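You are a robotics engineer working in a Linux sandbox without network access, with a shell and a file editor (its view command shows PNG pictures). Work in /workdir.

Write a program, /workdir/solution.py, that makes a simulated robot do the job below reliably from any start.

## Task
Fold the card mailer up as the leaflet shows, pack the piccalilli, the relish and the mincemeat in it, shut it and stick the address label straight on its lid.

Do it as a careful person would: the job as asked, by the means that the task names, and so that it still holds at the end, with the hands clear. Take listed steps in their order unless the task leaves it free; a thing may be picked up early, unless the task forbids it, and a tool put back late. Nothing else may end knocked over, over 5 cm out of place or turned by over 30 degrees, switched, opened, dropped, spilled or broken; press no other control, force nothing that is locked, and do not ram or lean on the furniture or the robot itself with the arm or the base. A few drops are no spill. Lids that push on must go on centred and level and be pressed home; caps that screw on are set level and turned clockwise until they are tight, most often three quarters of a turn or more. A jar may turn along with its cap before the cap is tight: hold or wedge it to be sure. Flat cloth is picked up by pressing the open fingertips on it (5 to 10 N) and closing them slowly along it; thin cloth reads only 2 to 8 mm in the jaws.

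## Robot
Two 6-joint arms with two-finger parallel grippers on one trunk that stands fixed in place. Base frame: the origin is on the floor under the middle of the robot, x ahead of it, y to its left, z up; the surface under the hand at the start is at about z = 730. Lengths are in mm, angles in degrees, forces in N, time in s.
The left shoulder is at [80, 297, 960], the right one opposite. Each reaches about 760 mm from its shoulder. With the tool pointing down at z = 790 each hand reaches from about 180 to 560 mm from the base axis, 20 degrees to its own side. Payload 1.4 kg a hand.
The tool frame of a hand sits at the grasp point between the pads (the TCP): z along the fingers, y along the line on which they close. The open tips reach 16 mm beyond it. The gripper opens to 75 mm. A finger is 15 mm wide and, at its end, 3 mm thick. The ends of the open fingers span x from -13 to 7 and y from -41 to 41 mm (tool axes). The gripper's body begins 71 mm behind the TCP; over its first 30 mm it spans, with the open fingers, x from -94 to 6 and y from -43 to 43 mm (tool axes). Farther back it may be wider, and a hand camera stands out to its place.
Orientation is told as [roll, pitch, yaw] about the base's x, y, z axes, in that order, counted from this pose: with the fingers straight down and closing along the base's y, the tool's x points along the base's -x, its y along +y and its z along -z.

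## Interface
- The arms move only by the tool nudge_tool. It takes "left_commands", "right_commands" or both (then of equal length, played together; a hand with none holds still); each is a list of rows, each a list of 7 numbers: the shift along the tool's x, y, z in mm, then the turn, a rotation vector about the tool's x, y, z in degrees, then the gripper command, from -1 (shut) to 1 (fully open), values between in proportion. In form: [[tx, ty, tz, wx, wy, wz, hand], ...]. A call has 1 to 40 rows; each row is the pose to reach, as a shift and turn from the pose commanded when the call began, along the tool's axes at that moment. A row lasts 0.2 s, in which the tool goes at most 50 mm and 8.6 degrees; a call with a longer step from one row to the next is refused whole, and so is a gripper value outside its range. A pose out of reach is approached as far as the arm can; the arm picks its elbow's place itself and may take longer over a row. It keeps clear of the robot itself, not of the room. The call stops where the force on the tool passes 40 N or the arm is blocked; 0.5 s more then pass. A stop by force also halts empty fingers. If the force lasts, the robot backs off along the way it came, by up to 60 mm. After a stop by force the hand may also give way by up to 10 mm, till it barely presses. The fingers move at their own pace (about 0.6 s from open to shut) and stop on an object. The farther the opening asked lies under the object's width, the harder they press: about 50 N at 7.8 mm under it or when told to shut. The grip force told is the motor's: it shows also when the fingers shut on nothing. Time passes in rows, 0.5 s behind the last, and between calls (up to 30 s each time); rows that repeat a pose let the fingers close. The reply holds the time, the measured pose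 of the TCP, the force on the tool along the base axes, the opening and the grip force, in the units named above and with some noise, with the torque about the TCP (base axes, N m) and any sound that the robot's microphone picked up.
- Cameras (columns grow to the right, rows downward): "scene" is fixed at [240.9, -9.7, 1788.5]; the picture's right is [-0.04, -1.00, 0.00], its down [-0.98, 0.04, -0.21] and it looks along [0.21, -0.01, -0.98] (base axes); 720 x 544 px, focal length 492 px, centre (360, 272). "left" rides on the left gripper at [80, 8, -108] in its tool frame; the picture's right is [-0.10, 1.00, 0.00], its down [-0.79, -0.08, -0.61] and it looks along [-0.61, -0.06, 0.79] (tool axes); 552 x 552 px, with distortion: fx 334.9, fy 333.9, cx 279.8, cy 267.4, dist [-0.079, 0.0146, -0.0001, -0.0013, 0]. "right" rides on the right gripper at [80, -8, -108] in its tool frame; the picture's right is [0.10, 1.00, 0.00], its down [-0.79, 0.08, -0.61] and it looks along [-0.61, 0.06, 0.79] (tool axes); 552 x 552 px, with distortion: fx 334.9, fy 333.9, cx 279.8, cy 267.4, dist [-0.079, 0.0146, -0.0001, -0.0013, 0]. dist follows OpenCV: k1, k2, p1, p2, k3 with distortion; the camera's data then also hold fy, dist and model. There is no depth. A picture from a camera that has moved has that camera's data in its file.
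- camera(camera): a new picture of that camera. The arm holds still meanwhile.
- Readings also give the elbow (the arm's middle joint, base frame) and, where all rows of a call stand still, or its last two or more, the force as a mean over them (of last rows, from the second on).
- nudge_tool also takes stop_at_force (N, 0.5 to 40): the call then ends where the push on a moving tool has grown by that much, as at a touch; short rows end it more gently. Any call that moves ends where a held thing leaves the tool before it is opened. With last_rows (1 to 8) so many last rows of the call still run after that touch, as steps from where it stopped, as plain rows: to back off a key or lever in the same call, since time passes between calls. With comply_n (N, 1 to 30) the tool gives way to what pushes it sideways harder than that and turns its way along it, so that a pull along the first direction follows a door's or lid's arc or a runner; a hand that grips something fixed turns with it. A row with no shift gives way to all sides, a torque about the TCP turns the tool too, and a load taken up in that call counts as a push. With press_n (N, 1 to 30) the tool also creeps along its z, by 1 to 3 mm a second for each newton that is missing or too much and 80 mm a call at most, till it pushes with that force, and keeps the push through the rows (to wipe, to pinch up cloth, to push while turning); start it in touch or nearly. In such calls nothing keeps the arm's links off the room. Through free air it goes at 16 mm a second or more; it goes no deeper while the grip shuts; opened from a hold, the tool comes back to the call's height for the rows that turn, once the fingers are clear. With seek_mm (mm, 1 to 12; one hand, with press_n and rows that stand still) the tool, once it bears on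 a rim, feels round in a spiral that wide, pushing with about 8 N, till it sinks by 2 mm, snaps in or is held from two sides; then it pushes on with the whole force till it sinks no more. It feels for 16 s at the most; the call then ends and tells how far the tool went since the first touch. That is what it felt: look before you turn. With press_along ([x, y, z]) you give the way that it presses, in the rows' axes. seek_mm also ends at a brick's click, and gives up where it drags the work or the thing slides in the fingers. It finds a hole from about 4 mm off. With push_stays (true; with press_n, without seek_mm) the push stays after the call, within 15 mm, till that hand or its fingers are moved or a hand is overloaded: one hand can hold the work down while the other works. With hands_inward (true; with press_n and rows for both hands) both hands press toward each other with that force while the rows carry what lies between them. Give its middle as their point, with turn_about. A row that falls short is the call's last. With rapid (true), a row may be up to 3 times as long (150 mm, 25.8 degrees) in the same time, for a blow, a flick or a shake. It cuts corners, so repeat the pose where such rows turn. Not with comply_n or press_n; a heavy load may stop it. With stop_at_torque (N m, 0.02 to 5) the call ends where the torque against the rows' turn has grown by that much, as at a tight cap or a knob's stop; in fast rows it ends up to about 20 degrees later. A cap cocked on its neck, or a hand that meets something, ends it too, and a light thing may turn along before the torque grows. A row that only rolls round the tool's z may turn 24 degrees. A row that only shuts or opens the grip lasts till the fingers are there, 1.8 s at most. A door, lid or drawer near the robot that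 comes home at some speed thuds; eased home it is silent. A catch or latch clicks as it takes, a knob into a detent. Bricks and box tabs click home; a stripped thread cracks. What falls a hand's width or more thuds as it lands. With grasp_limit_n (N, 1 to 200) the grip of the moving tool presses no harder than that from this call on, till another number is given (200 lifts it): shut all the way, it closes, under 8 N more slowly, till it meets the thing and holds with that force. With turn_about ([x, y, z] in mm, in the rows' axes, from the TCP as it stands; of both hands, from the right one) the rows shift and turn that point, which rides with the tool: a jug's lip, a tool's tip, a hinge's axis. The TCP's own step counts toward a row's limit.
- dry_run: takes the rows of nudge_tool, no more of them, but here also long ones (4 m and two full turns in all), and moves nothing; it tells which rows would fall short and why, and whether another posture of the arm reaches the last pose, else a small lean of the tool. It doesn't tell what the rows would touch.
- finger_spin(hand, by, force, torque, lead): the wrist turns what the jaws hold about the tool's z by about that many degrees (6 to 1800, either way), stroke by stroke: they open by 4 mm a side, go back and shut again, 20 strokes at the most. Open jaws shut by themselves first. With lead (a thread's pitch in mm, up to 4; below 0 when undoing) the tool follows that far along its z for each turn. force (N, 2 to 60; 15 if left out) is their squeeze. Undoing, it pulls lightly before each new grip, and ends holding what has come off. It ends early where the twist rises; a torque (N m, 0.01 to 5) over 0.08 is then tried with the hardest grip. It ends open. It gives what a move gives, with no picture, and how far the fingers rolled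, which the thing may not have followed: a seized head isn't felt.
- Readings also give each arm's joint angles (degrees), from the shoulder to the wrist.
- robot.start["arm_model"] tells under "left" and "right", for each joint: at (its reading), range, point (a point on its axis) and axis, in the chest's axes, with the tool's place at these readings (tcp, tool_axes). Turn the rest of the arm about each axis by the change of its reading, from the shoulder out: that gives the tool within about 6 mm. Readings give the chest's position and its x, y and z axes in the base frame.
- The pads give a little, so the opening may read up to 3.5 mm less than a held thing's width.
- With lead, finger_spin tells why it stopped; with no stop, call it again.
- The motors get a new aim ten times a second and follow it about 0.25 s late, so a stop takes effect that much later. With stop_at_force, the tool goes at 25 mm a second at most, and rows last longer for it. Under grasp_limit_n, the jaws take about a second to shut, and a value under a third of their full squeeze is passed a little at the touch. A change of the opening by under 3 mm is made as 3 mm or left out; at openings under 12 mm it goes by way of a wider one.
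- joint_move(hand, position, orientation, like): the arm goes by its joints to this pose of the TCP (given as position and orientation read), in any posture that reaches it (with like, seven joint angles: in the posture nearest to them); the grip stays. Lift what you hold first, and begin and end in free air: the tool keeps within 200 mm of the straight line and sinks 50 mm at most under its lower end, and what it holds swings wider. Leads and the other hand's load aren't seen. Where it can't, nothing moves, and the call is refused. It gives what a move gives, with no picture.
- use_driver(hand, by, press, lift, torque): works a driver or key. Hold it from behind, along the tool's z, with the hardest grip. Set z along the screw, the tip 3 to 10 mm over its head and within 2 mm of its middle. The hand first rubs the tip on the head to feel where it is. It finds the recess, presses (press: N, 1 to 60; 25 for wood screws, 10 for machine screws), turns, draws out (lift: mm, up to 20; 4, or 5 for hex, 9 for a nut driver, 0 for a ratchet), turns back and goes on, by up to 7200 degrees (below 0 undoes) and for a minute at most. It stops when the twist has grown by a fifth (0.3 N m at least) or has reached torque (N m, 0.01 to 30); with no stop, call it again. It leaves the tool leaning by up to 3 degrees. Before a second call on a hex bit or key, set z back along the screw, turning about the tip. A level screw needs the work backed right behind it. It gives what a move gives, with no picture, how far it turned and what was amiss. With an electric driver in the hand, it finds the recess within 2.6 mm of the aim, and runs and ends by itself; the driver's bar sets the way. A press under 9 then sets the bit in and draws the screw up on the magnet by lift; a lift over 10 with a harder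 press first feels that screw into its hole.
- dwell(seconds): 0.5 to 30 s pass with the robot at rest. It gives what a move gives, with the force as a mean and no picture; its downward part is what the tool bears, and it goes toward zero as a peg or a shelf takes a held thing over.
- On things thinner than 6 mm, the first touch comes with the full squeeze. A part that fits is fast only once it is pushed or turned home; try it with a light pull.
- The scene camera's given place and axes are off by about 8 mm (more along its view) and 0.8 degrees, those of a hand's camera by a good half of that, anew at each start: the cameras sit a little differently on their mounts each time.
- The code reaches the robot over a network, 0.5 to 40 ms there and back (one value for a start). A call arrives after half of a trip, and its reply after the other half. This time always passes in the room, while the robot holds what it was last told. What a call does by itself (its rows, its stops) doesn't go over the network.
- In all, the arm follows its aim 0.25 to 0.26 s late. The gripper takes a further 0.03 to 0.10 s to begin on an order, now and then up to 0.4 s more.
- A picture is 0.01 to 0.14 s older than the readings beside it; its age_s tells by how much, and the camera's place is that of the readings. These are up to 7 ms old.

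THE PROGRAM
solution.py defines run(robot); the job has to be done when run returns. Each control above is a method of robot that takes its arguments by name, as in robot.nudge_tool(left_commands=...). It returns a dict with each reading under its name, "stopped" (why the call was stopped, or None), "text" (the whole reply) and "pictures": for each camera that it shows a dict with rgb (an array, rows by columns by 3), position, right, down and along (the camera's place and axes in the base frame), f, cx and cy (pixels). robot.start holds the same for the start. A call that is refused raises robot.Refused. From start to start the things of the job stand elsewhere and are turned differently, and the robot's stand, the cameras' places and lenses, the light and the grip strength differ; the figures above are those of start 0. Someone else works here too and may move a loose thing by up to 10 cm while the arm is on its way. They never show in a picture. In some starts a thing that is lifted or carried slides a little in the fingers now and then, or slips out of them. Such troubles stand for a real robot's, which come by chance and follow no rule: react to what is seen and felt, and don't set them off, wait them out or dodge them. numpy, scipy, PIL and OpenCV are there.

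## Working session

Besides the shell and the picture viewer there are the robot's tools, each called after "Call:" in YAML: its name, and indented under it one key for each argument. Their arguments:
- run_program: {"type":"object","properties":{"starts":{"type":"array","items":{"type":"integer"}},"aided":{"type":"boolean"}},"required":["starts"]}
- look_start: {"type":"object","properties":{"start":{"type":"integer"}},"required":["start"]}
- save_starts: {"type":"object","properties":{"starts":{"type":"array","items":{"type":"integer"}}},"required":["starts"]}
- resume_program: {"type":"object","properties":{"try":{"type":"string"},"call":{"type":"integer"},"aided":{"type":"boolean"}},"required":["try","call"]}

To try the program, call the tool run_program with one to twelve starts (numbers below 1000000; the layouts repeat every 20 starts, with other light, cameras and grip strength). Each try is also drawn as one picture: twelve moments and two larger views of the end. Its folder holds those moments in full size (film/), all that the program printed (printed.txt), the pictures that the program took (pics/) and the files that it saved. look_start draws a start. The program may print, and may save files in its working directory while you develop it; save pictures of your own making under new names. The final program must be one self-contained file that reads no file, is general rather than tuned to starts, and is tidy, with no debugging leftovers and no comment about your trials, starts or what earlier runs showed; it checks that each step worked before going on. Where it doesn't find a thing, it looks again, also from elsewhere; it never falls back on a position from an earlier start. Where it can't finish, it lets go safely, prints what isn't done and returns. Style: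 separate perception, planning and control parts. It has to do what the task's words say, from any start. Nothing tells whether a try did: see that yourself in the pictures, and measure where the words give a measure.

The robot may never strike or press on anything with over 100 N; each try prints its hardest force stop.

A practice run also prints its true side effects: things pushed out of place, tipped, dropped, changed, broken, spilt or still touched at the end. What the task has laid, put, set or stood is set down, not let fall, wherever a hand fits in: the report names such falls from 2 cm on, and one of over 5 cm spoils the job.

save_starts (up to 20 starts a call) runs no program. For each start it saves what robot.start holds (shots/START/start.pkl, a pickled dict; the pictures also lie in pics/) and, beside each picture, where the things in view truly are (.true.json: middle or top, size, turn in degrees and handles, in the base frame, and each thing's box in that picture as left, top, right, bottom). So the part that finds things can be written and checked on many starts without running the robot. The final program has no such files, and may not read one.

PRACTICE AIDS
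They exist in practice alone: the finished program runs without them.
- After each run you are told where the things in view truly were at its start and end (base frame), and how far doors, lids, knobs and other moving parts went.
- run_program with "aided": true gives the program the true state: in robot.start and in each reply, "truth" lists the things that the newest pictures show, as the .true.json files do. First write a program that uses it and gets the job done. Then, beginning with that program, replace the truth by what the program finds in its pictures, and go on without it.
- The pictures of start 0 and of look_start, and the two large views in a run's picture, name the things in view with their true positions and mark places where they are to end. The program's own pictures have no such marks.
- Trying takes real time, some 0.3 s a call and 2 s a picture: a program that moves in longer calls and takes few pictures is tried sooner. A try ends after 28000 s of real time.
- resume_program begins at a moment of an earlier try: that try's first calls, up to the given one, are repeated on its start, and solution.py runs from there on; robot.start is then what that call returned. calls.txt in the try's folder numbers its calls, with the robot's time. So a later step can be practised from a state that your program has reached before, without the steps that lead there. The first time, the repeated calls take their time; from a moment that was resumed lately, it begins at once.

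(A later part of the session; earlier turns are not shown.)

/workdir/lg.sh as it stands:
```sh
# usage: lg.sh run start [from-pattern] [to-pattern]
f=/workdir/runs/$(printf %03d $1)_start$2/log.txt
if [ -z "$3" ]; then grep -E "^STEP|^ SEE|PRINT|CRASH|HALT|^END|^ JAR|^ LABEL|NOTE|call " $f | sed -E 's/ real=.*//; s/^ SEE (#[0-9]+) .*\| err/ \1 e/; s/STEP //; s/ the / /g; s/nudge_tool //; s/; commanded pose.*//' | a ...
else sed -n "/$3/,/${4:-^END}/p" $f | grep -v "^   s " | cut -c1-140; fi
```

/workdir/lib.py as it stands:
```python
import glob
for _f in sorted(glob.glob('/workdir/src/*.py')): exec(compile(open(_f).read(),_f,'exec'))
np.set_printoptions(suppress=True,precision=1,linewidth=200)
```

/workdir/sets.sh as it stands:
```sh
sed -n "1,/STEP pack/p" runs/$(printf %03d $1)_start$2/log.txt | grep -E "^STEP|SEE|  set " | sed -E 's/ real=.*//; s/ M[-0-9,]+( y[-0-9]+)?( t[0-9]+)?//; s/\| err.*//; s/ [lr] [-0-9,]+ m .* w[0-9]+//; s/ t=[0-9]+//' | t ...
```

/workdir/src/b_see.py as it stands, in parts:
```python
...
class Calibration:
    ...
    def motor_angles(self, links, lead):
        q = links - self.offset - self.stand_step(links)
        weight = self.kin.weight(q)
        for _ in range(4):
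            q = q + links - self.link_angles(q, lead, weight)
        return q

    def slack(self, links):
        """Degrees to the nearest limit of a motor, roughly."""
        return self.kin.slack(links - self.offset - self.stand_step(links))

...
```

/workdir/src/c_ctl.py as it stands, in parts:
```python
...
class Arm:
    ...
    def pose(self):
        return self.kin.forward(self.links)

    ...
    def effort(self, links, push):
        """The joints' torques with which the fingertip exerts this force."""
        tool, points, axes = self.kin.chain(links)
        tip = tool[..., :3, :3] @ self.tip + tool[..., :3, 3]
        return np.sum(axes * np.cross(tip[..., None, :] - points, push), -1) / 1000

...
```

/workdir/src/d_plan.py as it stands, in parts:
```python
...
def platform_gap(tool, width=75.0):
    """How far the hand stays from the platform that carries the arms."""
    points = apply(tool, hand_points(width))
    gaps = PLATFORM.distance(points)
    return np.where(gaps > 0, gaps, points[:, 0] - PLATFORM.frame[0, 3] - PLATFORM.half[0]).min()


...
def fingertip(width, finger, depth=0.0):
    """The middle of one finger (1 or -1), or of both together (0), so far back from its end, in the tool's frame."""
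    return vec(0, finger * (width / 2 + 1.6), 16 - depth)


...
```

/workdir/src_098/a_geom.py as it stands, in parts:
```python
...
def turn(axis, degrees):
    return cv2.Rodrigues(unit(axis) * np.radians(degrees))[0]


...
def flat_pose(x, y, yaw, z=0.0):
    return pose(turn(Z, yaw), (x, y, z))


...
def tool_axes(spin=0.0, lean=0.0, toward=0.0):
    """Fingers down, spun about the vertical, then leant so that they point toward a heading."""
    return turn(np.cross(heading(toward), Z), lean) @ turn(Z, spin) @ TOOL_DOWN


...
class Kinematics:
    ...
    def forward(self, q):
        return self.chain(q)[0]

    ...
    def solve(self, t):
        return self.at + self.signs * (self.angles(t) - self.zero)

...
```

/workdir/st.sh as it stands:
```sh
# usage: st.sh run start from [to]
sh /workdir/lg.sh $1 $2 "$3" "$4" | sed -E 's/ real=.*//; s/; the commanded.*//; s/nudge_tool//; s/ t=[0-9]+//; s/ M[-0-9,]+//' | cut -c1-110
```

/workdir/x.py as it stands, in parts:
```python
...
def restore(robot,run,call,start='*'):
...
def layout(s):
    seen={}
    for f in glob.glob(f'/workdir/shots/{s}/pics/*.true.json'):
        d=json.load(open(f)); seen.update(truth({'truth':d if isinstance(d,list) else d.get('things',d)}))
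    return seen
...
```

```bash
cd /workdir; for d in runs/102_*; do echo $d $(grep END $d/log.txt | sed -E 's/real=[0-9]+//' | cut -c1-330); grep -h "NOTE label" $d/log.txt; done; sh st.sh 102 316 "STEP push"
```

```text
runs/102_start305 END #666 t=1512 [] M387,41,740 y-90 t0 bw=91 fw=89 lbe=89 lfe=89 lin=89 llw=92 low=90 lwt=90 lid=92 rbe=89 rfe=89 rin=89 rlw=91 row=90 rwt=90 tf=88 [('402,44,761', 153.0, 0), ('378,3,763', 91.0, 90), ('378,93,761', -165.0, 0), ('390,22,793', -90.0, 3)]
 NOTE label [  2.2 -18.3  54.2  -0.   -1.7  -0.4]
runs/102_start306 END #559 t=1240 [] M385,34,740 y-91 t0 bw=91 fw=89 lbe=89 lfe=90 lin=87 llw=90 low=90 lwt=92 lid=92 rbe=89 rfe=89 rin=96 rlw=92 row=90 rwt=83 tf=88 [('399,37,761', -35.0, 0), ('378,-5,761', 180.0, 0), ('376,84,761', -36.0, 0), ('385,10,793', -88.0, 3)]
 NOTE label [  1.  -24.1  53.1  -0.   -0.    2.3]
runs/102_start307 END #579 t=1307 [] M385,40,740 y-91 t0 bw=91 fw=89 lbe=89 lfe=90 lin=89 llw=92 low=90 lwt=91 lid=92 rbe=89 rfe=89 rin=93 rlw=91 row=90 rwt=86 tf=88 [('412,39,761', -78.0, 0), ('378,-4,761', 178.0, 0), ('378,88,761', -166.0, 0), ('384,19,793', -91.0, 3)]
 NOTE label [  0.2 -19.2  53.2  -0.   -0.    0.4]
runs/102_start311 END #679 t=1480 [] M389,36,740 y-89 t0 bw=91 fw=89 lbe=89 lfe=90 lin=89 llw=91 low=90 lwt=91 lid=92 rbe=89 rfe=89 rin=94 rlw=90 row=90 rwt=85 tf=88 [('402,39,761', 128.0, 0), ('382,-9,761', 179.0, 0), ('384,82,761', 142.0, 0), ('388,16,793', -90.0, 3)]
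 NOTE label [  0.8 -20.7  53.1  -0.   -0.9  -1.4]
runs/102_start312 END #639 t=1371 [] M385,39,740 y-91 t0 bw=91 fw=89 lbe=89 lfe=89 lin=89 llw=91 low=90 lwt=90 lid=92 rbe=89 rfe=89 rin=95 rlw=89 row=90 rwt=85 tf=88 [('397,43,761', -154.0, 0), ('378,-2,761', 93.0, 0), ('382,88,761', 159.0, 0), ('387,14,793', -90.0, 3)]
 NOTE label [  3.7 -24.9  53.    0.   -0.4   0.6]
runs/102_start315 END #776 t=1738 [] M390,39,740 y-87 t0 bw=91 fw=89 lbe=89 lfe=89 lin=89 llw=92 low=90 lwt=90 lid=92 rbe=89 rfe=89 rin=94 rlw=92 row=90 rwt=85 tf=88 [('402,42,761', 99.0, 0), ('380,-4,761', -10.0, 0), ('383,87,761', 96.0, 0), ('397,15,794', -87.0, 3)]
 NOTE label [  5.5 -24.6  53.4   0.   -1.1   0.7]
runs/102_start316 END #150 t=347 ['raise the front edge'] M349,-55,740 y-90 t0 [('245,297,758', 142.0, 0), ('347,316,758', 142.0, 0), ('515,282,758', 1.0, 0), ('399,-389,814', -90.0, 0)]
runs/102_start317 END #675 t=1495 [] M387,40,740 y-90 t0 bw=91 fw=89 lbe=89 lfe=90 lin=88 llw=91 low=90 lwt=91 lid=92 rbe=89 rfe=89 rin=96 rlw=90 row=90 rwt=83 tf=88 [('400,42,761', -85.0, 0), ('380,-4,761', 120.0, 0), ('383,87,761', 166.0, 0), ('382,18,793', -91.0, 3)]
 NOTE label [ -4.4 -21.9  53.5  -0.   -0.   -0.8]
runs/102_start318 END #683 t=1515 [] M388,37,740 y-91 t0 bw=91 fw=89 lbe=89 lfe=90 lin=89 llw=89 low=90 lwt=90 lid=92 rbe=89 rfe=89 rin=90 rlw=89 row=90 rwt=90 tf=88 [('399,41,761', 30.0, 0), ('381,-6,761', -50.0, 0), ('386,94,761', -174.0, 0), ('388,14,793', -90.0, 3)]
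 NOTE label [ -0.5 -22.9  54.6   0.   -1.5   1.7]
runs/102_start319 END #691 t=1524 [] M389,38,740 y-88 t0 bw=91 fw=89 lbe=89 lfe=89 lin=88 llw=91 low=90 lwt=92 lid=92 rbe=89 rfe=89 rin=93 rlw=91 row=90 rwt=86 tf=88 [('403,42,761', -47.0, 0), ('384,-5,761', -13.0, 0), ('381,85,761', -69.0, 0), ('391,19,793', -86.0, 3)]
 NOTE label [  1.7 -18.6  53.    0.   -0.7   1.5]
runs/102_start320 END #588 t=1286 [] M386,37,740 y-90 t0 bw=91 fw=89 lbe=89 lfe=89 lin=88 llw=90 low=90 lwt=91 lid=92 rbe=89 rfe=89 rin=91 rlw=89 row=90 rwt=88 tf=88 [('401,39,761', -123.0, 0), ('377,-7,761', -177.0, 0), ('381,83,761', -67.0, 0), ('385,17,793', -93.0, 3)]
 NOTE label [ -0.5 -20.   53.3  -0.   -0.8  -3.7]
runs/102_start321 END #610 t=1384 [] M382,40,740 y-91 t0 bw=91 fw=89 lbe=89 lfe=89 lin=87 llw=90 low=90 lwt=92 lid=92 rbe=89 rfe=89 rin=94 rlw=92 row=90 rwt=86 tf=88 [('395,43,761', -131.0, 0), ('374,1,761', 121.0, 0), ('378,86,761', -85.0, 0), ('381,21,793', -84.0, 3)]
 NOTE label [ -1.1 -16.4  53.1  -0.   -0.    7.4]
STEP push the blank #85
   plan l 0 |-0/35/180
  pushed l -50,-1,-1 m 2,-1,2 F 2,0,-3 w70 y-91
 SEE #93 y-91 t0  | err 0,0,0 
STEP raise the front edge #93
  pinched r -39,-34,-2 m -2,1,-2 F 1,-1,-27 w66
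  rolled r -31,-36,-4 m 6,-1,-4 F 0,0,-25 w52 
 SEE #105 y-91 t0  | err -1,0,0 
STEP raise the front edge #105
  pinched r -40,-32,-1 m -3,3,-1 F 2,-1,-28 w62 
  rolled r -36,-34,-2 m 1,1,-2 F 0,0,-26 w51 
 SEE #118 y-91 t0  | err -1,0,0 
STEP raise the front edge #118
   call 124  right hand out of reach, approached as far as the arm can: row 8 (row 8: the arm would meet the r
   call 126  right hand out of reach, approached as far as the arm can: row 7 (row 7: the arm would meet the r
   call 128  right hand out of reach, approached as far as the arm can: row 7 (row 7: the arm would meet the r
  pinched r -45,-32,-2 m 0,0,0 F 0,0,0 w53 
  rolled r -50,-34,0 m -13,1,0 F 1,-1,-26 w52 
 SEE #135 y-91 t0  | err 0,0,0 
STEP raise the front edge #135
   call 139  right hand out of reach, approached as far as the arm can: row 7 (row 7: the arm would meet the r
   call 141  right hand out of reach, approached as far as the arm can: row 7 (row 7: the arm would meet the r
   call 143  right hand out of reach, approached as far as the arm can: row 7 (row 7: the arm would meet the r
  pinched r -46,-33,0 m 0,0,0 F 0,0,0 w51
  rolled r -52,-35,-1 m -15,0,-1 F 1,-1,-25 w50 
 SEE #150 y-90 t0  | err 0,0,0 
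STEP raise the front edge #150
HALT
END #150
```

```bash
cd /workdir && for d in runs/102_* runs/094_*; do echo $d | cut -c6-; sed -n "/STEP raise the front edge/,/STEP raise the lid/p" $d/log.txt | grep -E "pinched|rolled|SEE" | sed -E 's/ t=[0-9]+//; s/\| err.*//' | tr -d '\n' | tr -s ' ' | cut -c1-420; echo; done
```

```text
102_start305
 pinched r -37,-37,1 m 0,-2,1 F 1,0,-28 w66 M338,-38,740 rolled r -39,-37,1 m -2,-2,1 F 0,0,-27 w60 fw=35 SEE #91 M338,-38,740 y-91 t0 fw=12 

102_start306
 pinched r -37,-34,0 m 0,1,0 F 0,0,-26 w66 M385,-10,740 y-91 t0 rolled r -40,-35,0 m -3,0,0 F 0,0,-27 w58 fw=35 SEE #81 M385,-10,741 y-91 t0 fw=12 

102_start307
 pinched r -38,-33,0 m -1,2,0 F 0,0,-26 w66 M356,18,740 y-90 t0 rolled r -39,-35,0 m -2,0,0 F 0,0,-26 w60 fw=35 SEE #85 M356,18,740 y-90 t0 fw=12 

102_start311
 pinched r -37,-37,3 m 0,-2,3 F 0,0,-27 w64 M401,-32,740 y-91 t0 rolled r -40,-34,4 m -3,1,4 F 0,0,-27 w61 fw=35 SEE #85 M401,-32,740 y-91 t0 fw=13 

102_start312
 pinched r -38,37,2 m -1,2,2 F 0,0,-26 w64 rolled r -40,35,2 m -3,0,2 F 0,0,-26 w58 fw=33 SEE #134 M445,-100,740 y-90 t0 fw=11 

102_start315
 pinched r -37,-39,5 m 0,-4,5 F 0,0,-28 w64 M400,22,740 rolled r -44,-37,2 m -7,-2,2 F 0,0,-27 w55 fw=30 SEE #101 M400,22,740 y-91 t0 fw=10 

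102_start316
 pinched r -39,-34,-2 m -2,1,-2 F 1,-1,-27 w66 M340,-54,740 rolled r -31,-36,-4 m 6,-1,-4 F 0,0,-25 w52 SEE #105 M340,-54,740 y-91 t0 pinched r -40,-32,-1 m -3,3,-1 F 2,-1,-28 w62 rolled r -36,-34,-2 m 1,1,-2 F 0,0,-26 w51 SEE #118 M340,-54,740 y-91 t0 pinched r -45,-32,-2 m 0,0,0 F 0,0,0 w53 rolled r -50,-34,0 m -13,1,0 F 1,-1,-26 w52 SEE #135 M341,-54,740 y-91 t0 pinched r -46,-33,0 m 0,0,0 F 0,0,0 w51 M342,-54,740

102_start317
 pinched r -38,-34,-1 m -1,0,-1 F 0,0,-26 w64 M385,6,740 rolled r -42,-37,-1 m -5,-2,-1 F 0,0,-26 w55 M386,6,740 fw=32 SEE #102 M386,6,740 y-89 t0 fw=11 

102_start318
 pinched r -37,31,2 m 0,-4,2 F 0,0,-27 w66 M341,-103,740 rolled r -39,35,3 m -2,0,3 F 0,0,-28 w62 fw=36 SEE #110 M341,-103,740 y-91 t0 fw=13 

102_start319
 pinched r -38,33,1 m -2,-2,1 F 0,0,-27 w64 M348,-146,740 rolled r -42,33,1 m -5,-2,1 F 0,0,-27 w58 fw=35 SEE #130 M348,-146,740 y-91 t0 fw=12 

102_start320
 pinched r -38,-36,3 m -1,-1,3 F 0,0,-27 w65 M388,18,740 y-90 t0 rolled r -39,-36,3 m -2,-1,3 F 0,0,-27 w60 fw=35 SEE #86 M388,18,740 y-90 t0 fw=12 

102_start321
 pinched r -37,32,1 m 0,-3,1 F 0,0,-27 w65 M341,-125,740 rolled r -39,34,1 m -2,-1,1 F 0,0,-27 w61 fw=35 SEE #122 M341,-125,740 y-89 t0 fw=13 

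094_start304
 pinched r -37,35,1 m 0,0,1 F 0,0,-27 w66 M340,-75,740 rolled r -36,37,-1 m 1,2,-1 F 0,0,-26 w51 fw=11 SEE #125 M340,-75,740 y-90 t0 fw=11 

094_start305
 pinched r -37,-37,1 m 0,-2,1 F 0,0,-27 w66 M343,-39,740 rolled r -38,-37,1 m -1,-2,1 F 0,0,-27 w61 fw=36 SEE #91 M343,-39,740 y-91 t0 fw=12 

094_start306
 pinched r -38,-34,0 m -1,1,0 F 0,0,-27 w64 M386,-10,740 y-91 t0 rolled r -40,-35,0 m -3,0,0 F 0,0,-27 w59 fw=34 SEE #82 M386,-10,740 y-91 t0 fw=12 

094_start307
 pinched r -39,-34,-1 m -2,1,-1 F 0,0,-26 w65 M356,18,740 y-90 t0 rolled r -40,-35,0 m -3,0,0 F 0,0,-26 w60 fw=35 SEE #85 M356,18,740 y-90 t0 fw=12 

094_start308
 pinched r -36,-41,3 m 1,-6,3 F 0,0,-27 w64 M341,-46,740 y-91 t0 rolled r -40,-37,2 m -3,-2,2 F 0,0,-27 w58 fw=34 SEE #86 M341,-46,740 y-91 t0 fw=12 

094_start309
 pinched r -38,-35,1 m -1,0,1 F 1,0,-28 w66 M338,-49,740 rolled r -33,-35,0 m 4,0,0 F 0,0,-26 w53 SEE #100 M338,-49,740 y-90 t0 fw=2 pinched r -41,-37,1 m -4,-3,1 F 2,-1,-30 w59 rolled r -45,-38,2 m -8,-3,2 F 0,0,-27 w55 fw=32 SEE #114 M338,-49,740 y-90 t0 fw=10 

094_start310
 pinched r -37,35,1 m 0,0,1 F 0,0,-26 w65 rolled r -39,35,1 m -2,0,1 F 0,0,-27 w60 fw=35 SEE #113 M391,-155,740 y-91 t0 fw=12 

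094_start311
 pinched r -38,-37,3 m -1,-2,3 F 0,0,-27 w64 M400,-32,740 y-91 t0 rolled r -40,-34,4 m -3,1,4 F 0,0,-28 w61 fw=35 SEE #85 M400,-32,740 y-91 t0 fw=12 

094_start312
 pinched r -37,37,2 m 0,2,2 F 0,0,-27 w62 M444,-100,740 rolled r -41,36,3 m -4,1,3 F 0,0,-27 w58 fw=34 SEE #131 M444,-100,740 y-90 t0 fw=12 

094_start313
 pinched r -37,-37,0 m 0,-2,0 F 0,0,-27 w64 M344,-69,740 y-91 t0 rolled r -43,-37,0 m -6,-2,0 F 0,0,-26 w56 fw=33 SEE #86 M344,-69,740 y-91 t0 fw=12 

094_start314
 pinched r -39,36,1 m -2,1,1 F 0,0,-27 w65 rolled r -42,34,0 m -5,-1,0 F 0,0,-26 w54 M353,-104,740 fw=31 SEE #101 M353,-104,740 y-89 t0 fw=12 

094_start315
```

```bash
cd /workdir && sh st.sh 102 305 "STEP pack the picc" "STEP fold the left wing"; for d in runs/102_*; do echo $d | cut -c15- | tr '\n' ' '; grep STEP $d/log.txt | sed -E 's/STEP //; s/ #.*//; s/ the / /' | sort | uniq -c | awk '$1>1' | tr -s ' ' | tr '\n' ';'; grep -c "call " $d/log.txt; done
```

```text
STEP pack the piccalilli #339
 JAR #341 picc 273,252,739  fit 2 err 0,-1,0 
   plan l 5 |80/30/80 -0/30/-0
 JAR #347 picc 272,249,739  fit 1 err -2,-4,0 
  gripped l -97,252,24 m -1,1,0 F 0,-1,3 w41 t0 lbe=89 lfe=89 lid=-22
  set l 15,2,28 m -3,2,1 F 1,0,-4 w41 rwt=90
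 JAR #364 picc in 15,3  fit 1 err -1,0,0 
 SEE #368 y-90 t0 fw=89 lin=89 low=90 lwt=91 lid=-22 rfe=89 rin=89 row=90 rwt=90 | err -2,1,0 
STEP pack the relish #368
 JAR #370 reli 269,322,739  fit 0 err 0,-1,0 
   plan l 2 |40/0/0 -90/0/0
 JAR #373 reli 269,322,739  fit 0 err 0,-1,0 
  gripped l -99,325,22 m -1,1,-2 F 0,0,3 w41 
   call 379  stopped in row 9 (left hand): the held thing left the tool
PRINT Could not pack the relish: the relish is not in the hand.
 SEE #390 y-90 t0 fw=89 lin=89 low=90 lwt=91 lid=-22 rfe=89 rin=89 row=90 rwt=90 | err -2,0,0 
STEP pack the relish #390
 JAR #392 reli 314,240,739  fit 3 err -1,-1,-2 tilt 90
   plan l 2 |0/0/0 -90/0/0
 JAR #395 reli 313,239,740  fit 8 err -2,-2,-1 tilt 90
  gripped l -55,240,24 m -1,-1,0 F 0,0,0 w38 
  set l -7,-41,28 m -4,3,1 F 0,0,-4 w38 row=89
 JAR #414 reli 364,-48,742  fit 13 err 4,-4,-2 tilt 90
 JAR #414 picc in 17,4  fit 2 err 0,0,0 
 SEE #418 y-90 t0 fw=89 lin=89 low=90 lwt=91 lid=-22 rfe=89 rin=89 row=90 rwt=90 | err -2,0,0 
STEP pack the relish #418
 JAR #421 reli in -8,-44  fit 1 err -1,-1,-2 tilt 90
STEP pack the mincemeat #421
 JAR #423 minc 478,247,739  fit 0 err 0,-1,0 
   plan l 5 |0/10/0 -90/10/-90
 JAR #426 minc 477,247,739  fit 0 err -2,-1,0 
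  gripped l 112,249,25 m 2,0,1 F 0,0,-1 w41 
  set l -7,47,28 m -4,3,1 F 1,0,-5 w41 bw=90 lid=-19
 JAR #445 minc in -7,48  fit 2 err -1,-2,0 
 JAR #445 picc in 16,3  fit 1 err -1,1,0 
 JAR #445 reli in -8,-39  fit 7 err -1,4,-2 tilt 90
 SEE #449 y-90 t0 fw=89 lin=89 low=90 lwt=91 lid=-19 rfe=89 rin=89 row=90 rwt=90 | err -1,-1,0 
STEP fold the left wing #449
305  2 fold tuck flap; 3 pack relish; 2 shut lid;3
306 4
307  2 pack piccalilli;5
311  2 fold left wall; 2 fold tuck flap; 2 pack mincemeat; 2 shut lid;5
312  2 move relish aside; 2 pack mincemeat;5
315  4 fold tuck flap; 3 open lid again; 4 shut lid;3
316  5 raise front edge;6
317  2 fold tuck flap; 2 pack mincemeat; 2 shut lid;3
318  2 fold tuck flap; 3 shut lid;4
319  3 fold left ears; 2 right back wall; 2 stick label on;5
320  2 pack mincemeat;2
321 3
```

View /workdir/runs/102_start316/film.png

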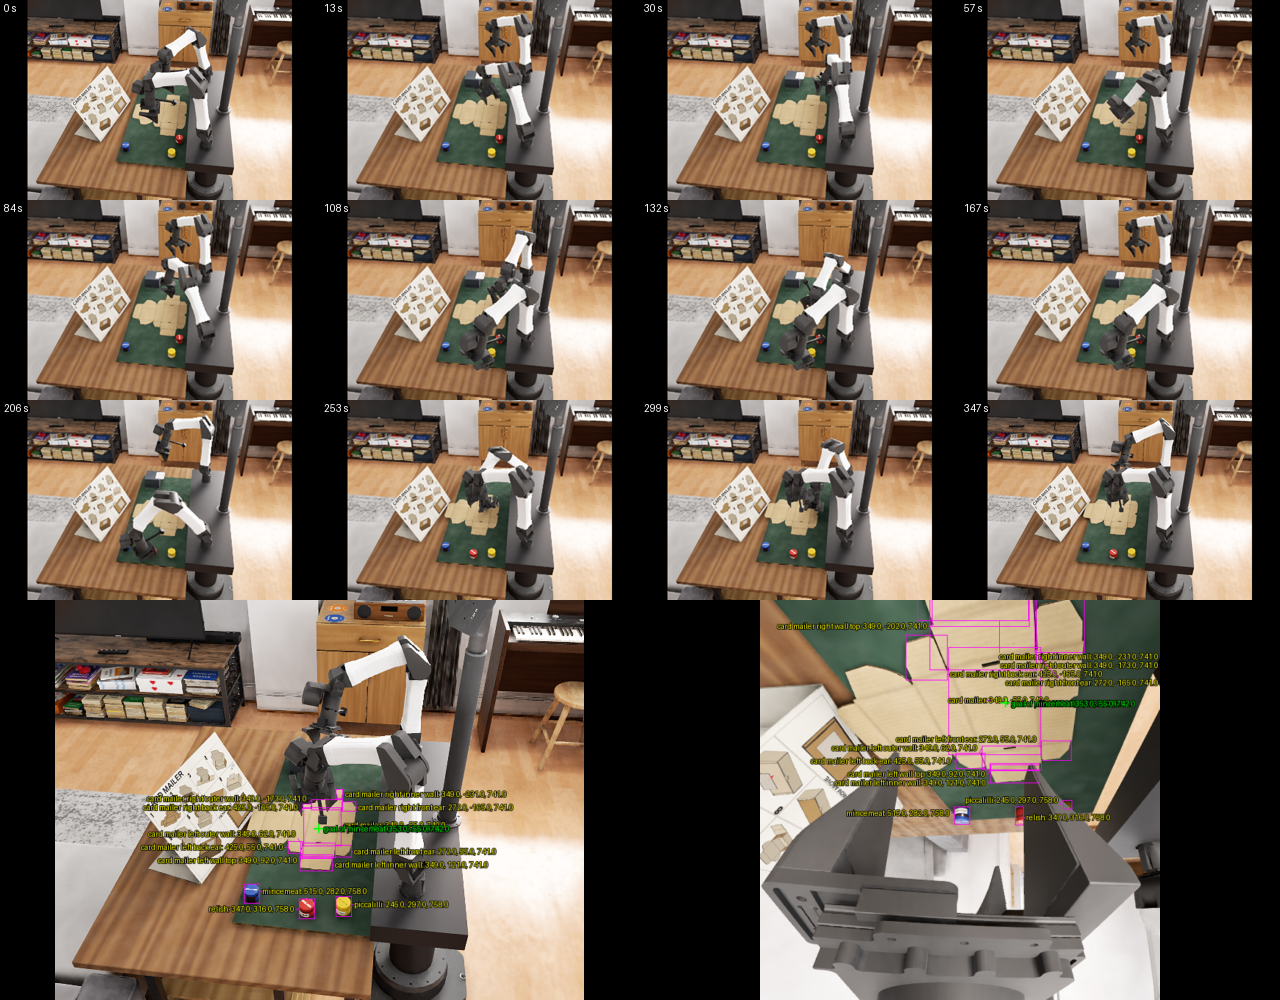

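```bash
cd /workdir && sed -n 330,713p src/d_plan.py
```

```text
    axes = tool_axes(toward, 71 - slope, toward)
    return pose(axes, aim - axes @ (distance * unit((-0.33, 0, 0.94)) + vec(80, 0, -108)))


def watch_pose(arm, mailer):
    x, z = (60, 10) if mailer.angles["back wall"] < 25 else (0, 25) if mailer.angles["lid"] > 80 else (30, 55)
    y = 0 if is_locked(mailer, arm.hand) else 35 * arm.side
    return viewpoint(mailer.point("base", x, y, z), 360, -68 * arm.side, 46)


def view_from_above(arm, aim, distance, room, headings):
    """A handy pose from which to look at a point, from farther off if need be."""
    ways = [(farther, toward, slope) for farther in (0, 70, 150) for toward in headings for slope in (35, 45, 55, 65)]
    tools = np.array([viewpoint(aim, distance + farther, toward, slope) for farther, toward, slope in ways])
    cost = strain(arm, tools, 75.0, room, care=20) + np.array(ways) @ (0.1, 0, -0.2) + 5 * tools[:, 0, 0]
    return tools[cost.argmin()] if np.isfinite(cost.min()) else arm.wanted


def work_place(board, mailer):
    """Where the blank should lie for the next fold: as near to what suits the arms as the board allows."""
    x, half = board.frame[0, 3], board.half[0]
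    front = 130 if mailer.angles["front wall"] < 60 else 58
    back = 222 if mailer.angles["back wall"] < 25 else 164
    x = np.clip(355, x - half + front, x + half - back)
    return flat_pose(x, -5 - 1.6 * max(x - 390, 0), 0, CARD_Z)


def packing_place(board, y=0.0):
    return flat_pose(max(370, board.frame[0, 3] - board.half[0] + 58), y, 0, CARD_Z)


def clear_of_jars(place, jars, side):
    """This place of the mailer, moved away from the jars that would hinder a hand at one side of it."""
    spots = [apply(inverse(place), jar[:3, 3]) for jar in jars]
    nearest = min([side * y for x, y, _ in spots if abs(x + 20) < 130 and side * y > 0], default=999)
    return shifted(place, -side * np.clip(320 - nearest, 0, 120) * Y)


NEAREST_X = 327.0
SHUTTING_PLACE = flat_pose(385, 45, 0, CARD_Z)


def astray(place, wanted, slack=1.0):
    x, y, *_, yaw = untwist(inverse(wanted) @ place) / slack
    return not (-8 < x < 14 and abs(y) < 20 and abs(yaw) < 5)


def in_the_way(points, places):
    """Whether jars at these points hinder the folding of a blank that lies at one of these places."""
    x, y, _ = np.moveaxis([apply(inverse(place), points) for place in places], -1, 0)
    return np.any((x < 280) & (np.abs(y) < np.where(x < 120, 243, 185)), 0)


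def beyond_edge(board, points):
    return (np.abs(apply(inverse(board.frame), points)) - board.half)[..., :2].max(-1)


def over_edge(board, points):
    """Whether jars at these points may stand askew over the board's edge."""
    return np.abs(beyond_edge(board, points) - 4) < 26


def free_spot(arm, jar, board, places, things):
    """A place near a jar, on the board or just beside one of its ends, that is handy for the arm and out of the way."""
    (a, b, top) = board.half
    spots = apply(board.frame, lift(np.mgrid[45 - a:a - 35:10, -b - 55:b + 60:10].reshape(2, -1).T, top))
    spots[beyond_edge(board, spots) > 0, 2] = TABLE_Z
    spots = spots[np.abs(beyond_edge(board, spots) - 4) > 38]
    spots = spots[~in_the_way(spots, [shifted(place, side * 15 * Y) for place in places for side in (-1, 1)])]
    gaps = np.linalg.norm(spots[:, None, :2] - things[::3, :2], axis=2).min(1)
    x, y, _ = apply(inverse(places[-1]), spots).T
    reach = np.linalg.norm(spots[:, :2] - arm.kin.base[:2], axis=1)
    cost = (np.linalg.norm(spots - jar[:3, 3], axis=1) + np.maximum(75 - gaps, 0) ** 2 + 150 * ((x < 135) & (np.abs(y) < 320))
            + 5 * np.maximum(np.abs(reach - 370) - 90, 0) + 250 * (spots[:, 2] < BOARD_Z - 4))
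    return pose(None, spots[cost.argmin()])


def survey_poses(arm, blank):
    """Varied poses from which the hand's camera sees the blank."""
    rng = np.random.default_rng(0)
    poses = []
    for _ in range(4000):
        aim = apply(blank, np.r_[rng.uniform(-10, 70), rng.uniform(-50, 50), 0])
        way = bearing(arm, aim)
        axes = tool_axes(way + rng.uniform(-105, 105), rng.uniform(0, 50), way + rng.uniform(-110, 110))
        sight = axes @ unit((-0.38, 0, 0.92))
        tool = pose(axes, aim - sight * rng.uniform(190, 300) - axes @ vec(80, 0, -108))
        if (sight[2] < -0.65 and arm.cal.slack(arm.kin.solve(tool)) > 5 and platform_gap(tool) > 25
                and apply(tool, hand_points(75))[:, 2].min() > BOARD_Z + 65):
            poses.append(tool)
    angles = np.array([arm.kin.solve(t) for t in poses]) / (15, 20, 25, 30, 25, 50)
    chosen = [int(np.linalg.norm(angles - np.median(angles, 0), axis=1).argmin())]
    while len(chosen) < min(14, len(poses)):
        chosen.append(int(np.linalg.norm(angles[:, None] - angles[chosen], axis=2).min(1).argmax()))
    order = [chosen.pop(0)]
    while chosen:
        order.append(chosen.pop(int(np.linalg.norm(angles[chosen] - angles[order[-1]], axis=1).argmin())))
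    return [poses[i] for i in order]


ANY_WAY = postures(range(-180, 180, 20), (0, 12, 22, 32, 45, 58), range(0, 360, 20))
HOLDING = postures(range(-180, 180, 30), (0, 10, 20, 30, 40), range(0, 360, 30))


CREASE_MOMENT = {"front wall": 260.0, "back wall": 260.0, "lid": 230.0, "tuck flap": 210.0, "ear": 25.0, "wing": 125.0,
                 "outer wall": 150.0, "wall top": 140.0}


def face_touch(mailer, name, flat, force=0.0, gap=0.0, **finger):
    """A touch on a panel's outer face, or so far short of it."""
    point, into = mailer.on_face(name, *flat)
    return Touch(point - gap * into, into, mailer, force * into, **finger)


def gripping(normal, along, leans, tilts=(0,)):
    """Ways of holding the hand that close along a face's normal: leant within the face, and tilted out of it."""
    return np.array([turn(np.cross(normal, along), tilt) @ np.c_[np.cross(y, z), y, z]
                     for z in (turn(normal, lean) @ along for lean in leans) for y in (normal, -normal) for tilt in tilts])


def pad_toward(finger, direction, within):
    """A liking for postures in which this finger's pad faces a direction."""
    def cost(turns):
        off = np.degrees(np.arccos(np.clip(-finger * turns[:, :, 1] @ direction, -1, 1)))
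        return np.where(off <= within, 0.002 * off ** 2, np.inf)
    return cost


def front_wall_stroke(mailer, y, finger, top):
    """An open finger's pad takes the raised edge of the front wall and carries it over."""
    rest, ahead = mailer.angles["front wall"], mailer.direction("base", X)
    hand = dict(width=70.0, finger=finger, liking=pad_toward(finger, ahead, 30))
    touches = []
    for angle in [rest, rest, *np.linspace(rest, 75, 6)[1:], *np.linspace(75, top, 6)[1:]]:
        bent = mailer.bent({"front wall": angle})
        moment = CREASE_MOMENT["front wall"] * min((angle - rest) / 18, 1)
        if angle > 85:
            touches.append(face_touch(bent, "front wall", (-88, y), moment / 52.5, **hand))
            continue
        edge, normal = bent.on_face("front wall", -104, y)
        push = normal * moment / 52.5
        lacking = max(np.interp(angle, (rest, 30, 60), (3.5, 8, 3)) - push @ ahead, 0)
        push = push + bent.direction("front wall", X) * lacking / np.cos(np.radians(angle))
        depth = min(edge[2] - BOARD_Z - 1.5, np.interp(angle, (40, 75), (9, 15)))
        touches.append(Touch(edge, ahead, bent, push, depth=depth, **hand))
    return [touches[0]._replace(point=touches[0].point - 13 * ahead, push=-2.5 * Z)] + touches[1:]


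def tipped(mailer, angle):
    """The mailer tipped up about the foot of its front wall."""
    return mailer.moved(mailer.place @ about(vec(-51.5, 0, -THICK), -Y, angle))


def edge_touch(mailer, point, normal, finger, depth, force):
    """A touch with an open finger's pad, which reaches in from the right."""
    facing, across = pad_toward(finger, normal, 50), mailer.direction("base", Y)
    return Touch(point, normal, mailer, force * normal, 60.0, finger, depth,
                 lambda turns: np.where(turns[:, :, 2] @ across > 0.58, facing(turns), np.inf))


def lid_touch(mailer, finger, depth, force=2.0, short=(0, 0)):
    """A touch under the right edge of the lid, where the tuck flap begins."""
    point, normal = mailer.on_face("tuck flap", 214, -74.7 - short[0])
    return edge_touch(mailer, point - short[1] * normal, normal, finger, depth, force)


def opening_stroke(mailer, finger):
    """A finger goes under the tuck flap of the half-shut lid and swings it back."""
    shapes = [mailer.bent({"lid": angle}) for angle in np.linspace(mailer.angles["lid"] + 6, -65, 8)]
    return [edge_touch(shape, shape.point("tuck flap", 228, -74.7, 0), shape.direction("tuck flap", -Z), finger, 20, min(i, 2))
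            for i, shape in enumerate(shapes)]


def is_tucked(mailer):
    """Whether the tuck flap's edge is inside the tray."""
    x, _, z = apply(inverse(mailer.place), mailer.point("tuck flap", 249, 0, 0))
    return -54 < x < 0 and z < 53


def back_wall_stroke(mailer, finger, angles):
    return [lid_touch(mailer.bent({"back wall": angle, "lid": min(angle / 2.5, 9)}), finger, min(10 + angle / 3, 28))
            for angle in angles]


def lid_push(mailer, spot, top):
    """The shut fingers push the raised lid from behind, near its crease, and so fold the back wall."""
    rest, touches = mailer.angles["back wall"], []
    for angle in [rest, *np.linspace(rest, top, int((top - rest) / 14) + 2)[1:]]:
        bent = mailer.bent({"back wall": angle})
        liking = tip_first(0, bent.direction("lid", Z), most=0.3)
        force = 3 * (angle - rest) / (spot[0] - 51.5)
        touches.append(face_touch(bent, "lid", spot, force, 0 if touches else 12, liking=liking))
    return touches


def lid_back(mailer, angle):
    """The shut fingers lean the upright lid back, out of the hands' way."""
    rest, touches = mailer.angles["lid"], []
    for now in np.linspace(rest + 8, angle, 6):
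        bent = mailer.bent({"lid": now})
        into = bent.direction("lid", -Z)
        touches.append(Touch(bent.point("lid", 182, -45, 0), into, mailer.bent({"lid": min(now, rest)}),
                             (now < rest) * 1.8 * into, liking=tip_first(0, into)))
    return touches


def bearing_low(touch, name, foot, most):
    """The touch with a liking for postures that bear far from the panel's crease and near the crease at its parent's
    foot, so that the parent does not give way instead."""
    panel, depths = PANELS[name], np.arange(16, -36, -3)
    _, low_x, _, thick = (np.interp(-depths, -FINGER_SECTIONS[:, 0], column) for column in FINGER_SECTIONS.T)
    edges = np.vstack([np.c_[x + 0 * depths, touch.finger * (touch.width / 2 + y * thick), depths]
                       for x in (low_x, 7) for y in (0, 1)])

    def cost(turns):
        tools = inverse(touch.mailer.frames[name]) @ touching(turns, touch)
        points = edges @ tools[:, :3, :3].transpose(0, 2, 1) + tools[:, None, :3, 3]
        depth = np.where(panel.covers(points.reshape(-1, 3)).reshape(len(turns), -1), points[..., 2] + THICK, -99)
        levers = (np.abs(points[..., 0]) - foot) / np.maximum((points - panel.hinge) @ panel.outward - 4, 1)
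        ratio = np.average(levers, 1, np.exp(depth - depth.max(1, keepdims=True)))
        return np.where((ratio < most) & (depth.max(1) < 9), 12 * (ratio / most) ** 4 + 0.1 * depth.max(1) ** 2, np.inf)
    return touch._replace(liking=cost)


def ear_stroke(mailer, side, end, top):
    """An open finger goes behind an ear and swings it in."""
    name, s, e = f"{side} {end} ear", SIDES[side], 1 if end == "back" else -1
    rest, touches = mailer.angles[name], []
    for angle in np.linspace(rest, top, int((top - rest) / 26) + 2):
        bent = mailer.bent({name: angle, end + " wall": np.interp(angle, (50, 150), (78, 62))})
        spot = (e * np.interp(angle, (0, 90), (69, 66)), s * 117)
        touch = face_touch(bent, name, spot, CREASE_MOMENT["ear"] / 30 * (angle - rest) / 110, width=44.0, finger=-s * e)
        touches.append(bearing_low(touch, name, 51.5, 1.15))
    first = touches[0]
    overhang = (first.mailer.point(name, e * 98, s * 112, 0) - mailer.point(name, e * 98, s * 112, 0)) @ first.into
    back = unit(first.into * (1, 1, 0)) * (9 + max(overhang, 0))
    return [first._replace(point=first.point - back, mailer=mailer)] + touches


def rolled(mailer, side, outer, roll):
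    return mailer.bent(side_angles(side, outer, roll))


def roll_of(mailer, side):
    return mailer.angles[side + " wall top"] + mailer.angles[side + " inner wall"]


def heeled(mailer, side, angle):
    """The mailer with one side raised, resting on the end of the other side's flap or on that side's wall."""
    s = SIDES[side]
    far = 92 if mailer.angles[other_side(side) + " outer wall"] > 45 else 202
    return mailer.moved(mailer.place @ about(vec(0, -s * far, -THICK), s * X, angle))


def side_touches(mailer, side, x, steps):
    """Touches of the outer finger at a side flap. A step gives the fingertip's place (out, up), the hand's lean and
    opening, its force (inward, downward), and the angles that the flap then has."""
    s = SIDES[side]
    inward = mailer.direction("base", -s * Y)

    def leaning(angle):
        def cost(turns):
            off = np.degrees(np.arcsin(-s * turns[:, 2, 1])) - angle
            return np.where((s * turns[:, :, 1] @ inward < 0) & (np.abs(off) < 3), 0.1 * off ** 2, np.inf)
        return cost

    return [Touch(mailer.point("base", x, s * out, up), 0 * Z, rolled(mailer, side, outer, roll), push * inward - press * Z, width,
                  s, 0.0, leaning(lean)) for out, up, lean, width, push, press, outer, roll in steps]


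ROLL_FLAT_SIDE = ((184, 6, 52, 0, 0, 0, 30, 0), (128, 10, 52, 0, 0, 0, 40, 30), (136, 17, 52, 28, 0, 0, 60, 30),
                  (142, 30, 52, 54, 0, 0, 78, 20), (138, 38, 52, 72, 0, 0, 88, 20), (118, 33, 52, 72, 1.2, 0.9, 90, 40),
                  (103, 23, 52, 71, 1.1, 1.6, 90, 62), (97, 14, 40, 62, 0, 2, 90, 92), (96, 10, 27, 53, 0, 2.5, 90, 116))
ROLL_BENT_SIDE = ((146, 34, 52, 75, 0, 0, 52, 107), (128, 36, 52, 75, 0, 0, 52, 107), (110, 35, 52, 75, 2, 0, 70, 107),
                  (95, 34, 48, 75, 4, 0, 90, 107), (95, 32, 34, 60, 4, 0, 90, 107), (95, 28, 24, 46, 3, 1, 90, 110),
                  (95, 17, 20, 44, 1, 2, 90, 122))
ASTRIDE_SIDE = ((101, 30, 0, 28, 0, 0, 90, 180), (101, 8, 0, 28, 0, 0, 90, 180))
CLOSE_SIDE = ((95, 7, 15, 40, 0, 3, 90, 140), (95, 5, 3, 26, 0, 3, 90, 160), (94, 6, 0, 10.2, 0, 3, 90, 180))


def roll_steps(mailer, side):
    if is_locked(mailer, side):
        return ASTRIDE_SIDE + CLOSE_SIDE[-1:]
    return (ROLL_BENT_SIDE if roll_of(mailer, side) > 50 else ROLL_FLAT_SIDE) + CLOSE_SIDE


def wall_top_touch(mailer, side):
    """The fingertips, a little apart, press the rolled wall down so that its tab clicks into the floor."""
    across = mailer.direction("base", Y)
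    return Touch(mailer.point("base", -14, SIDES[side] * 85.5, 55), -Z, rolled(mailer, side, 90, 180), -12 * Z, 5.0,
                 liking=lambda turns: np.where(np.abs(turns[:, :, 2] @ across) < 0.1, 0.0, np.inf))


JAR_SLOTS = dict(zip(JARS, ((17, 0), (-3, -46), (-3, 46))))
JAR_LEANS = np.arange(-30, 76, 5)
OVER_WALL = 90 * Z


def jar_grasps(arm, jar, width, room, above):
    """For each lean of the hand against the jar, the best grasp of a jar with this pose, and its cost."""
    headings = range(0, 360, 10)
    tools = np.array([drawn_back(jar @ pose(turn(Z, h) @ tool_axes(0, lean), JAR_GRIP), 9 * (lean > 50))
                      for lean in JAR_LEANS for h in headings])
    cost = strain(arm, tools, width, room, care=6) + 0.3 * strain(arm, shifted(tools, above), width, room)
    cost = (cost + 0.002 * lean_of(tools[:, :3, :3]) ** 2).reshape(len(JAR_LEANS), -1)
    return tools.reshape(*cost.shape, 4, 4)[range(len(cost)), cost.argmin(1)], cost.min(1)


def well_packed(name, jar):
    """Whether a jar with this pose in the mailer stands near its slot, and leaves room for the wings and the tuck flap."""
    x, y, z = jar[:3, 3]
    return jar[2, 2] > 0.9 and z < 12 and -12 < x < 35 and abs(y) < 56 and abs(y - JAR_SLOTS[name][1]) < 12


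TWIST_SPOTS = {"left lid wing": [((166, 106), range(-165, -104, 10))], "right lid wing": [((166, -106), range(105, 166, 10))],
               "tuck flap": [((229, y), range(120, 241, 10)) for y in (-35, 0, 35)]}


class Twist:
    """The ways in which a hand can grip a flap and turn it through these shapes of the mailer."""

    def __init__(self, arm, name, mailer, shapes, things):
        self.arm, self.touches = arm, [Touch(None, None, shape, width=3.0) for shape in shapes]
        grasps = np.array([pose(np.c_[np.cross(up, heading(way)), up, heading(way)], vec(*spot, -THICK / 2) - 16 * heading(way))
                           for spot, ways in TWIST_SPOTS[name] for way in ways for up in (Z, -Z)])
        self.paths = np.array([shape.frames[name] @ grasps for shape in shapes])
        self.cost = strain(arm, drawn_back(self.paths[0], 45), 48.0, Room([mailer], things))
        for shape, tools in zip(shapes, self.paths):
            self.cost += strain(arm, tools, 3.0, Room([shape], things, (name,)))

    def best(self, other):
        cost = self.cost + sum(nearness(arms_margin(self.arm, tools, 12.0, other)) for tools in self.paths)
        return list(self.paths[:, cost.argmin()]), cost.min()


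def wing_plough(mailer, side):
    """With one finger behind the lid, the other pushes the half-raised wing in until it lies between them."""
    s, normal = SIDES[side], mailer.direction("lid", Z)
    inward = mailer.direction("lid", -s * Y)
    steps = ((118, 0, 58), (92, 2, 66), (76, 3, 102), (58, 2, 136), (40, 1, 148))
    touches = [Touch(mailer.point("lid", 162, s * y, 7), 0 * Z, mailer.bent({side + " lid wing": angle}), force * inward, 36.0)
               for y, force, angle in steps]
    return touches, gripping(normal, inward, -s * np.arange(0, 51, 5))


def by_rim(mailer, side, force):
    """Ways of pressing on the outer edge of a side wall's top, clear of the lid."""
    turns = gripping(mailer.direction("base", X), -Z, range(-20, 21, 10), range(-40, 41, 10))
    tools = np.concatenate([touching(turns, Touch(mailer.point("base", x, SIDES[side] * 91.5, 53), 0 * Z, None))
                            for x in (-25, 0, 20)])
    return Holds(tools, 0.004 * lean_of(tools[:, :3, :3]) ** 2 + 100 * tools[:, 2, 0] ** 2, force, 0.0)


CURLING = ((0, 66, 10, 232), (22, 84, 22, 236), (35, 99, 30, 240), (45, 109, 36, 242), (54, 114, 36, 240), (65, 111, 36, 237))
SHUTTING = ((72, 103, 28, 170), (78, 99, 17, 170), (84, 95, 4, 170), (90, 90, -14, 176))


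def shutting_stroke(mailer, y, finger):
    """With the tuck flap's crease between the fingers, one finger brings the lid over and curls the flap in behind the
    front wall; then the hand rolls, and the other finger pushes the lid down. A step gives the angles of the lid and
    the flap, the hand's lean, and where the finger bears."""
    def step(name, finger, lid, tuck, lean, x):
        liking = pad_toward(finger * (-1 if name == "lid" else 1), mailer.direction("base", turn(-Y, lean) @ X), 5)
        return face_touch(mailer.bent({"lid": lid, "tuck flap": tuck}), name, (x, y), 6, width=36.0, finger=finger, liking=liking)

    def bending(touch):
        bent, creases = touch.mailer, ("lid", "tuck flap")
        levers = [np.cross(bent.direction(name, PANELS[name].axis), touch.point - bent.point(name, *PANELS[name].hinge))
                  for name in creases]
        moments = vec(1.8, 2.6) * [bent.angles[name] - mailer.angles[name] for name in creases]
        return touch._replace(push=np.linalg.pinv(levers) @ moments)

    start = mailer.angles["lid"], mailer.angles["tuck flap"], 0, 231
    touches = [bending(step("tuck flap", finger, *values)) for values in (start, *CURLING) if not is_tucked(mailer)]
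    touches += [step("lid", -finger, *values) for values in SHUTTING]
    touches.insert(0, touches[0]._replace(point=touches[0].point - 12 * touches[0].into))
    return touches, gripping(mailer.direction("base", X), -Z, range(-40, 41, 10), range(-40, 41, 4))


LABEL_HEADING = 45
LABEL_GRASP = pose(tool_axes(LABEL_HEADING - 90, 64, LABEL_HEADING), (-19, 0, 0)) @ pose(None, -fingertip(0, 0))
LABEL_IN_HAND = inverse(LABEL_GRASP) @ about(vec(-19, 0, 0), heading(LABEL_HEADING + 90), 27)
LABEL_SPOT = vec(0, -20, 53)
LABEL_SLIDE = flat_pose(4, 3, 1.8, 0)
```

```bash
cd /workdir && cat > t.py <<'E'
import x
from x import *
job=restore(None,102,93,316)
print(job.mailer.place[:3,3], job.board.frame[:3,3], job.board.half)
for arm in (job.right,job.left):
  print(arm.hand, arm.cal.offset, arm.cal.stand)
  for spin in (90,-90):
    f=-1 if spin==90 else 1
    for y in (-70,-35,0,35,70):
        row=[]
        for X0 in (340,355,370):
            place=flat_pose(X0,job.mailer.place[1,3],0,CARD_Z)
            for dip in (0,3):
                arm.tip=fingertip(65,f); axes=turn(Y,-3-dip)@tool_axes(spin)
                t=place@pose(axes,vec(-37,y,0)-axes@arm.tip)
                links=arm.kin.solve(t); effort=arm.effort(links,-26*Z); lag=effort/arm.STIFFNESS
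                told=arm.kin.forward(arm.cal.motor_angles(links,np.tanh(lag/.3))+arm.cal.GIVE*effort+lag)
                row.append(f'{platform_gap(t):.0f}/{platform_gap(told):.0f}')
        print(' ',spin,y,row,'slack',arm.cal.slack(links).round(0),lag.round(0))
for s in (16,1,5,8):
    T=layout(s)
    print(s,T['M']['centre'],[(n,t['centre'],t.get('size'),t.get('yaw')) for n,t in T.items() if 'leaf' in n or 'instr' in n or 'sheet' in n])
print(list(T))
E
OMP_NUM_THREADS=1 python t.py; grep -m1 "call 124" runs/102_start316/log.txt
```

```text
[339.6 -52.5 742. ] [352.  -52.3 734.5] [194.6 427.5   4.5]
right [-0.2  0.7  0.7  3.7  1.1 -2.2] [22.6  7.8  4.4 -0.1 -1.6  0.5]
  90 -70 ['37/-11', '33/-20', '52/2', '48/-7', '67/15', '63/6'] slack 30.0 [  0.   6.   3.   2. -10.   1.]
  90 -35 ['37/-11', '33/-19', '52/3', '48/-6', '67/16', '63/7'] slack 37.0 [  0.   6.   3.   1. -10.   1.]
  90 0 ['37/-10', '33/-13', '52/3', '48/1', '67/17', '63/10'] slack 45.0 [  0.   6.   3.   0. -10.   1.]
  90 35 ['37/2', '33/5', '52/8', '48/8', '67/20', '63/16'] slack 54.0 [  0.   7.   4.  -0. -10.   1.]
  90 70 ['37/10', '33/7', '52/15', '48/16', '67/25', '63/22'] slack 56.0 [  0.   7.   4.  -1. -10.   1.]
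  -90 -70 ['37/-29', '33/-38', '52/-15', '48/-25', '67/-2', '63/-12'] slack -7.0 [ 0.  6.  4. 11.  2. -1.]
  -90 -35 ['37/-27', '33/-36', '52/-14', '48/-23', '67/-1', '63/-10'] slack -13.0 [ 0.  6.  4. 11.  0. -1.]
  -90 0 ['37/-26', '33/-34', '52/-13', '48/-22', '67/0', '63/-9'] slack -19.0 [ 0.  6.  4. 11. -1. -1.]
  -90 35 ['37/-25', '33/-33', '52/-12', '48/-20', '67/1', '63/-7'] slack -23.0 [ 0.  7.  4. 11. -1. -1.]
  -90 70 ['37/-24', '33/-31', '52/-11', '48/-18', '67/2', '63/-6'] slack -27.0 [ 0.  7.  5. 11. -2. -1.]
left [ 0.8 -0.3 -0.1 -2.8 -0.4  0.8] [-3.7  7.1  2.2  0.2 -0.7  1.3]
  90 -70 ['37/7', '33/10', '52/16', '48/13', '67/28', '63/23'] slack -30.0 [ 0.  9.  5. 10. -4. -1.]
  90 -35 ['37/-1', '33/0', '52/12', '48/5', '67/25', '63/18'] slack -27.0 [ 0.  8.  5. 10. -3. -1.]
  90 0 ['37/-3', '33/-10', '52/10', '48/3', '67/23', '63/15'] slack -24.0 [ 0.  8.  5. 11. -3. -1.]
  90 35 ['37/-6', '33/-12', '52/7', '48/0', '67/20', '63/13'] slack -21.0 [ 0.  7.  5. 11. -2. -1.]
  90 70 ['37/-8', '33/-16', '52/4', '48/-3', '67/14', '63/9'] slack -17.0 [ 0.  7.  4. 11. -1. -1.]
  -90 -70 ['37/46', '33/39', '52/54', '48/53', '67/64', '63/62'] slack 22.0 [  0.   9.   4.  -2. -10.   1.]
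  -90 -35 ['37/36', '33/34', '52/44', '48/43', '67/55', '63/52'] slack 33.0 [  0.   8.   4.  -2. -10.   1.]
  -90 0 ['37/26', '33/27', '52/36', '48/34', '67/48', '63/44'] slack 41.0 [  0.   8.   4.  -1. -10.   1.]
  -90 35 ['37/19', '33/18', '52/30', '48/26', '67/42', '63/37'] slack 46.0 [  0.   7.   4.  -1. -10.   1.]
  -90 70 ['37/13', '33/10', '52/26', '48/20', '67/39', '63/32'] slack 51.0 [  0.   7.   4.  -0. -10.   1.]
16 [285.0, -53.0, 740.0] []
1 [290.0, -125.0, 740.0] []
5 [295.0, -37.0, 740.0] []
8 [341.0, -46.0, 740.0] []
['M', 'piccalilli', 'inside', 'relish', 'mincemeat', 'address label', 'front wall', 'left inner wall', 'right outer wall', 'right front ear', 'left wall top', 'back wall', 'right wall top', 'parcel project board', 'left outer wall', 'right back ear']
   call 124 nudge_tool right hand out of reach, approached as far as the arm can: row 8 (row 8: the arm would meet the robot's body; short by 5.0 mm and 1.0 degrees)
```

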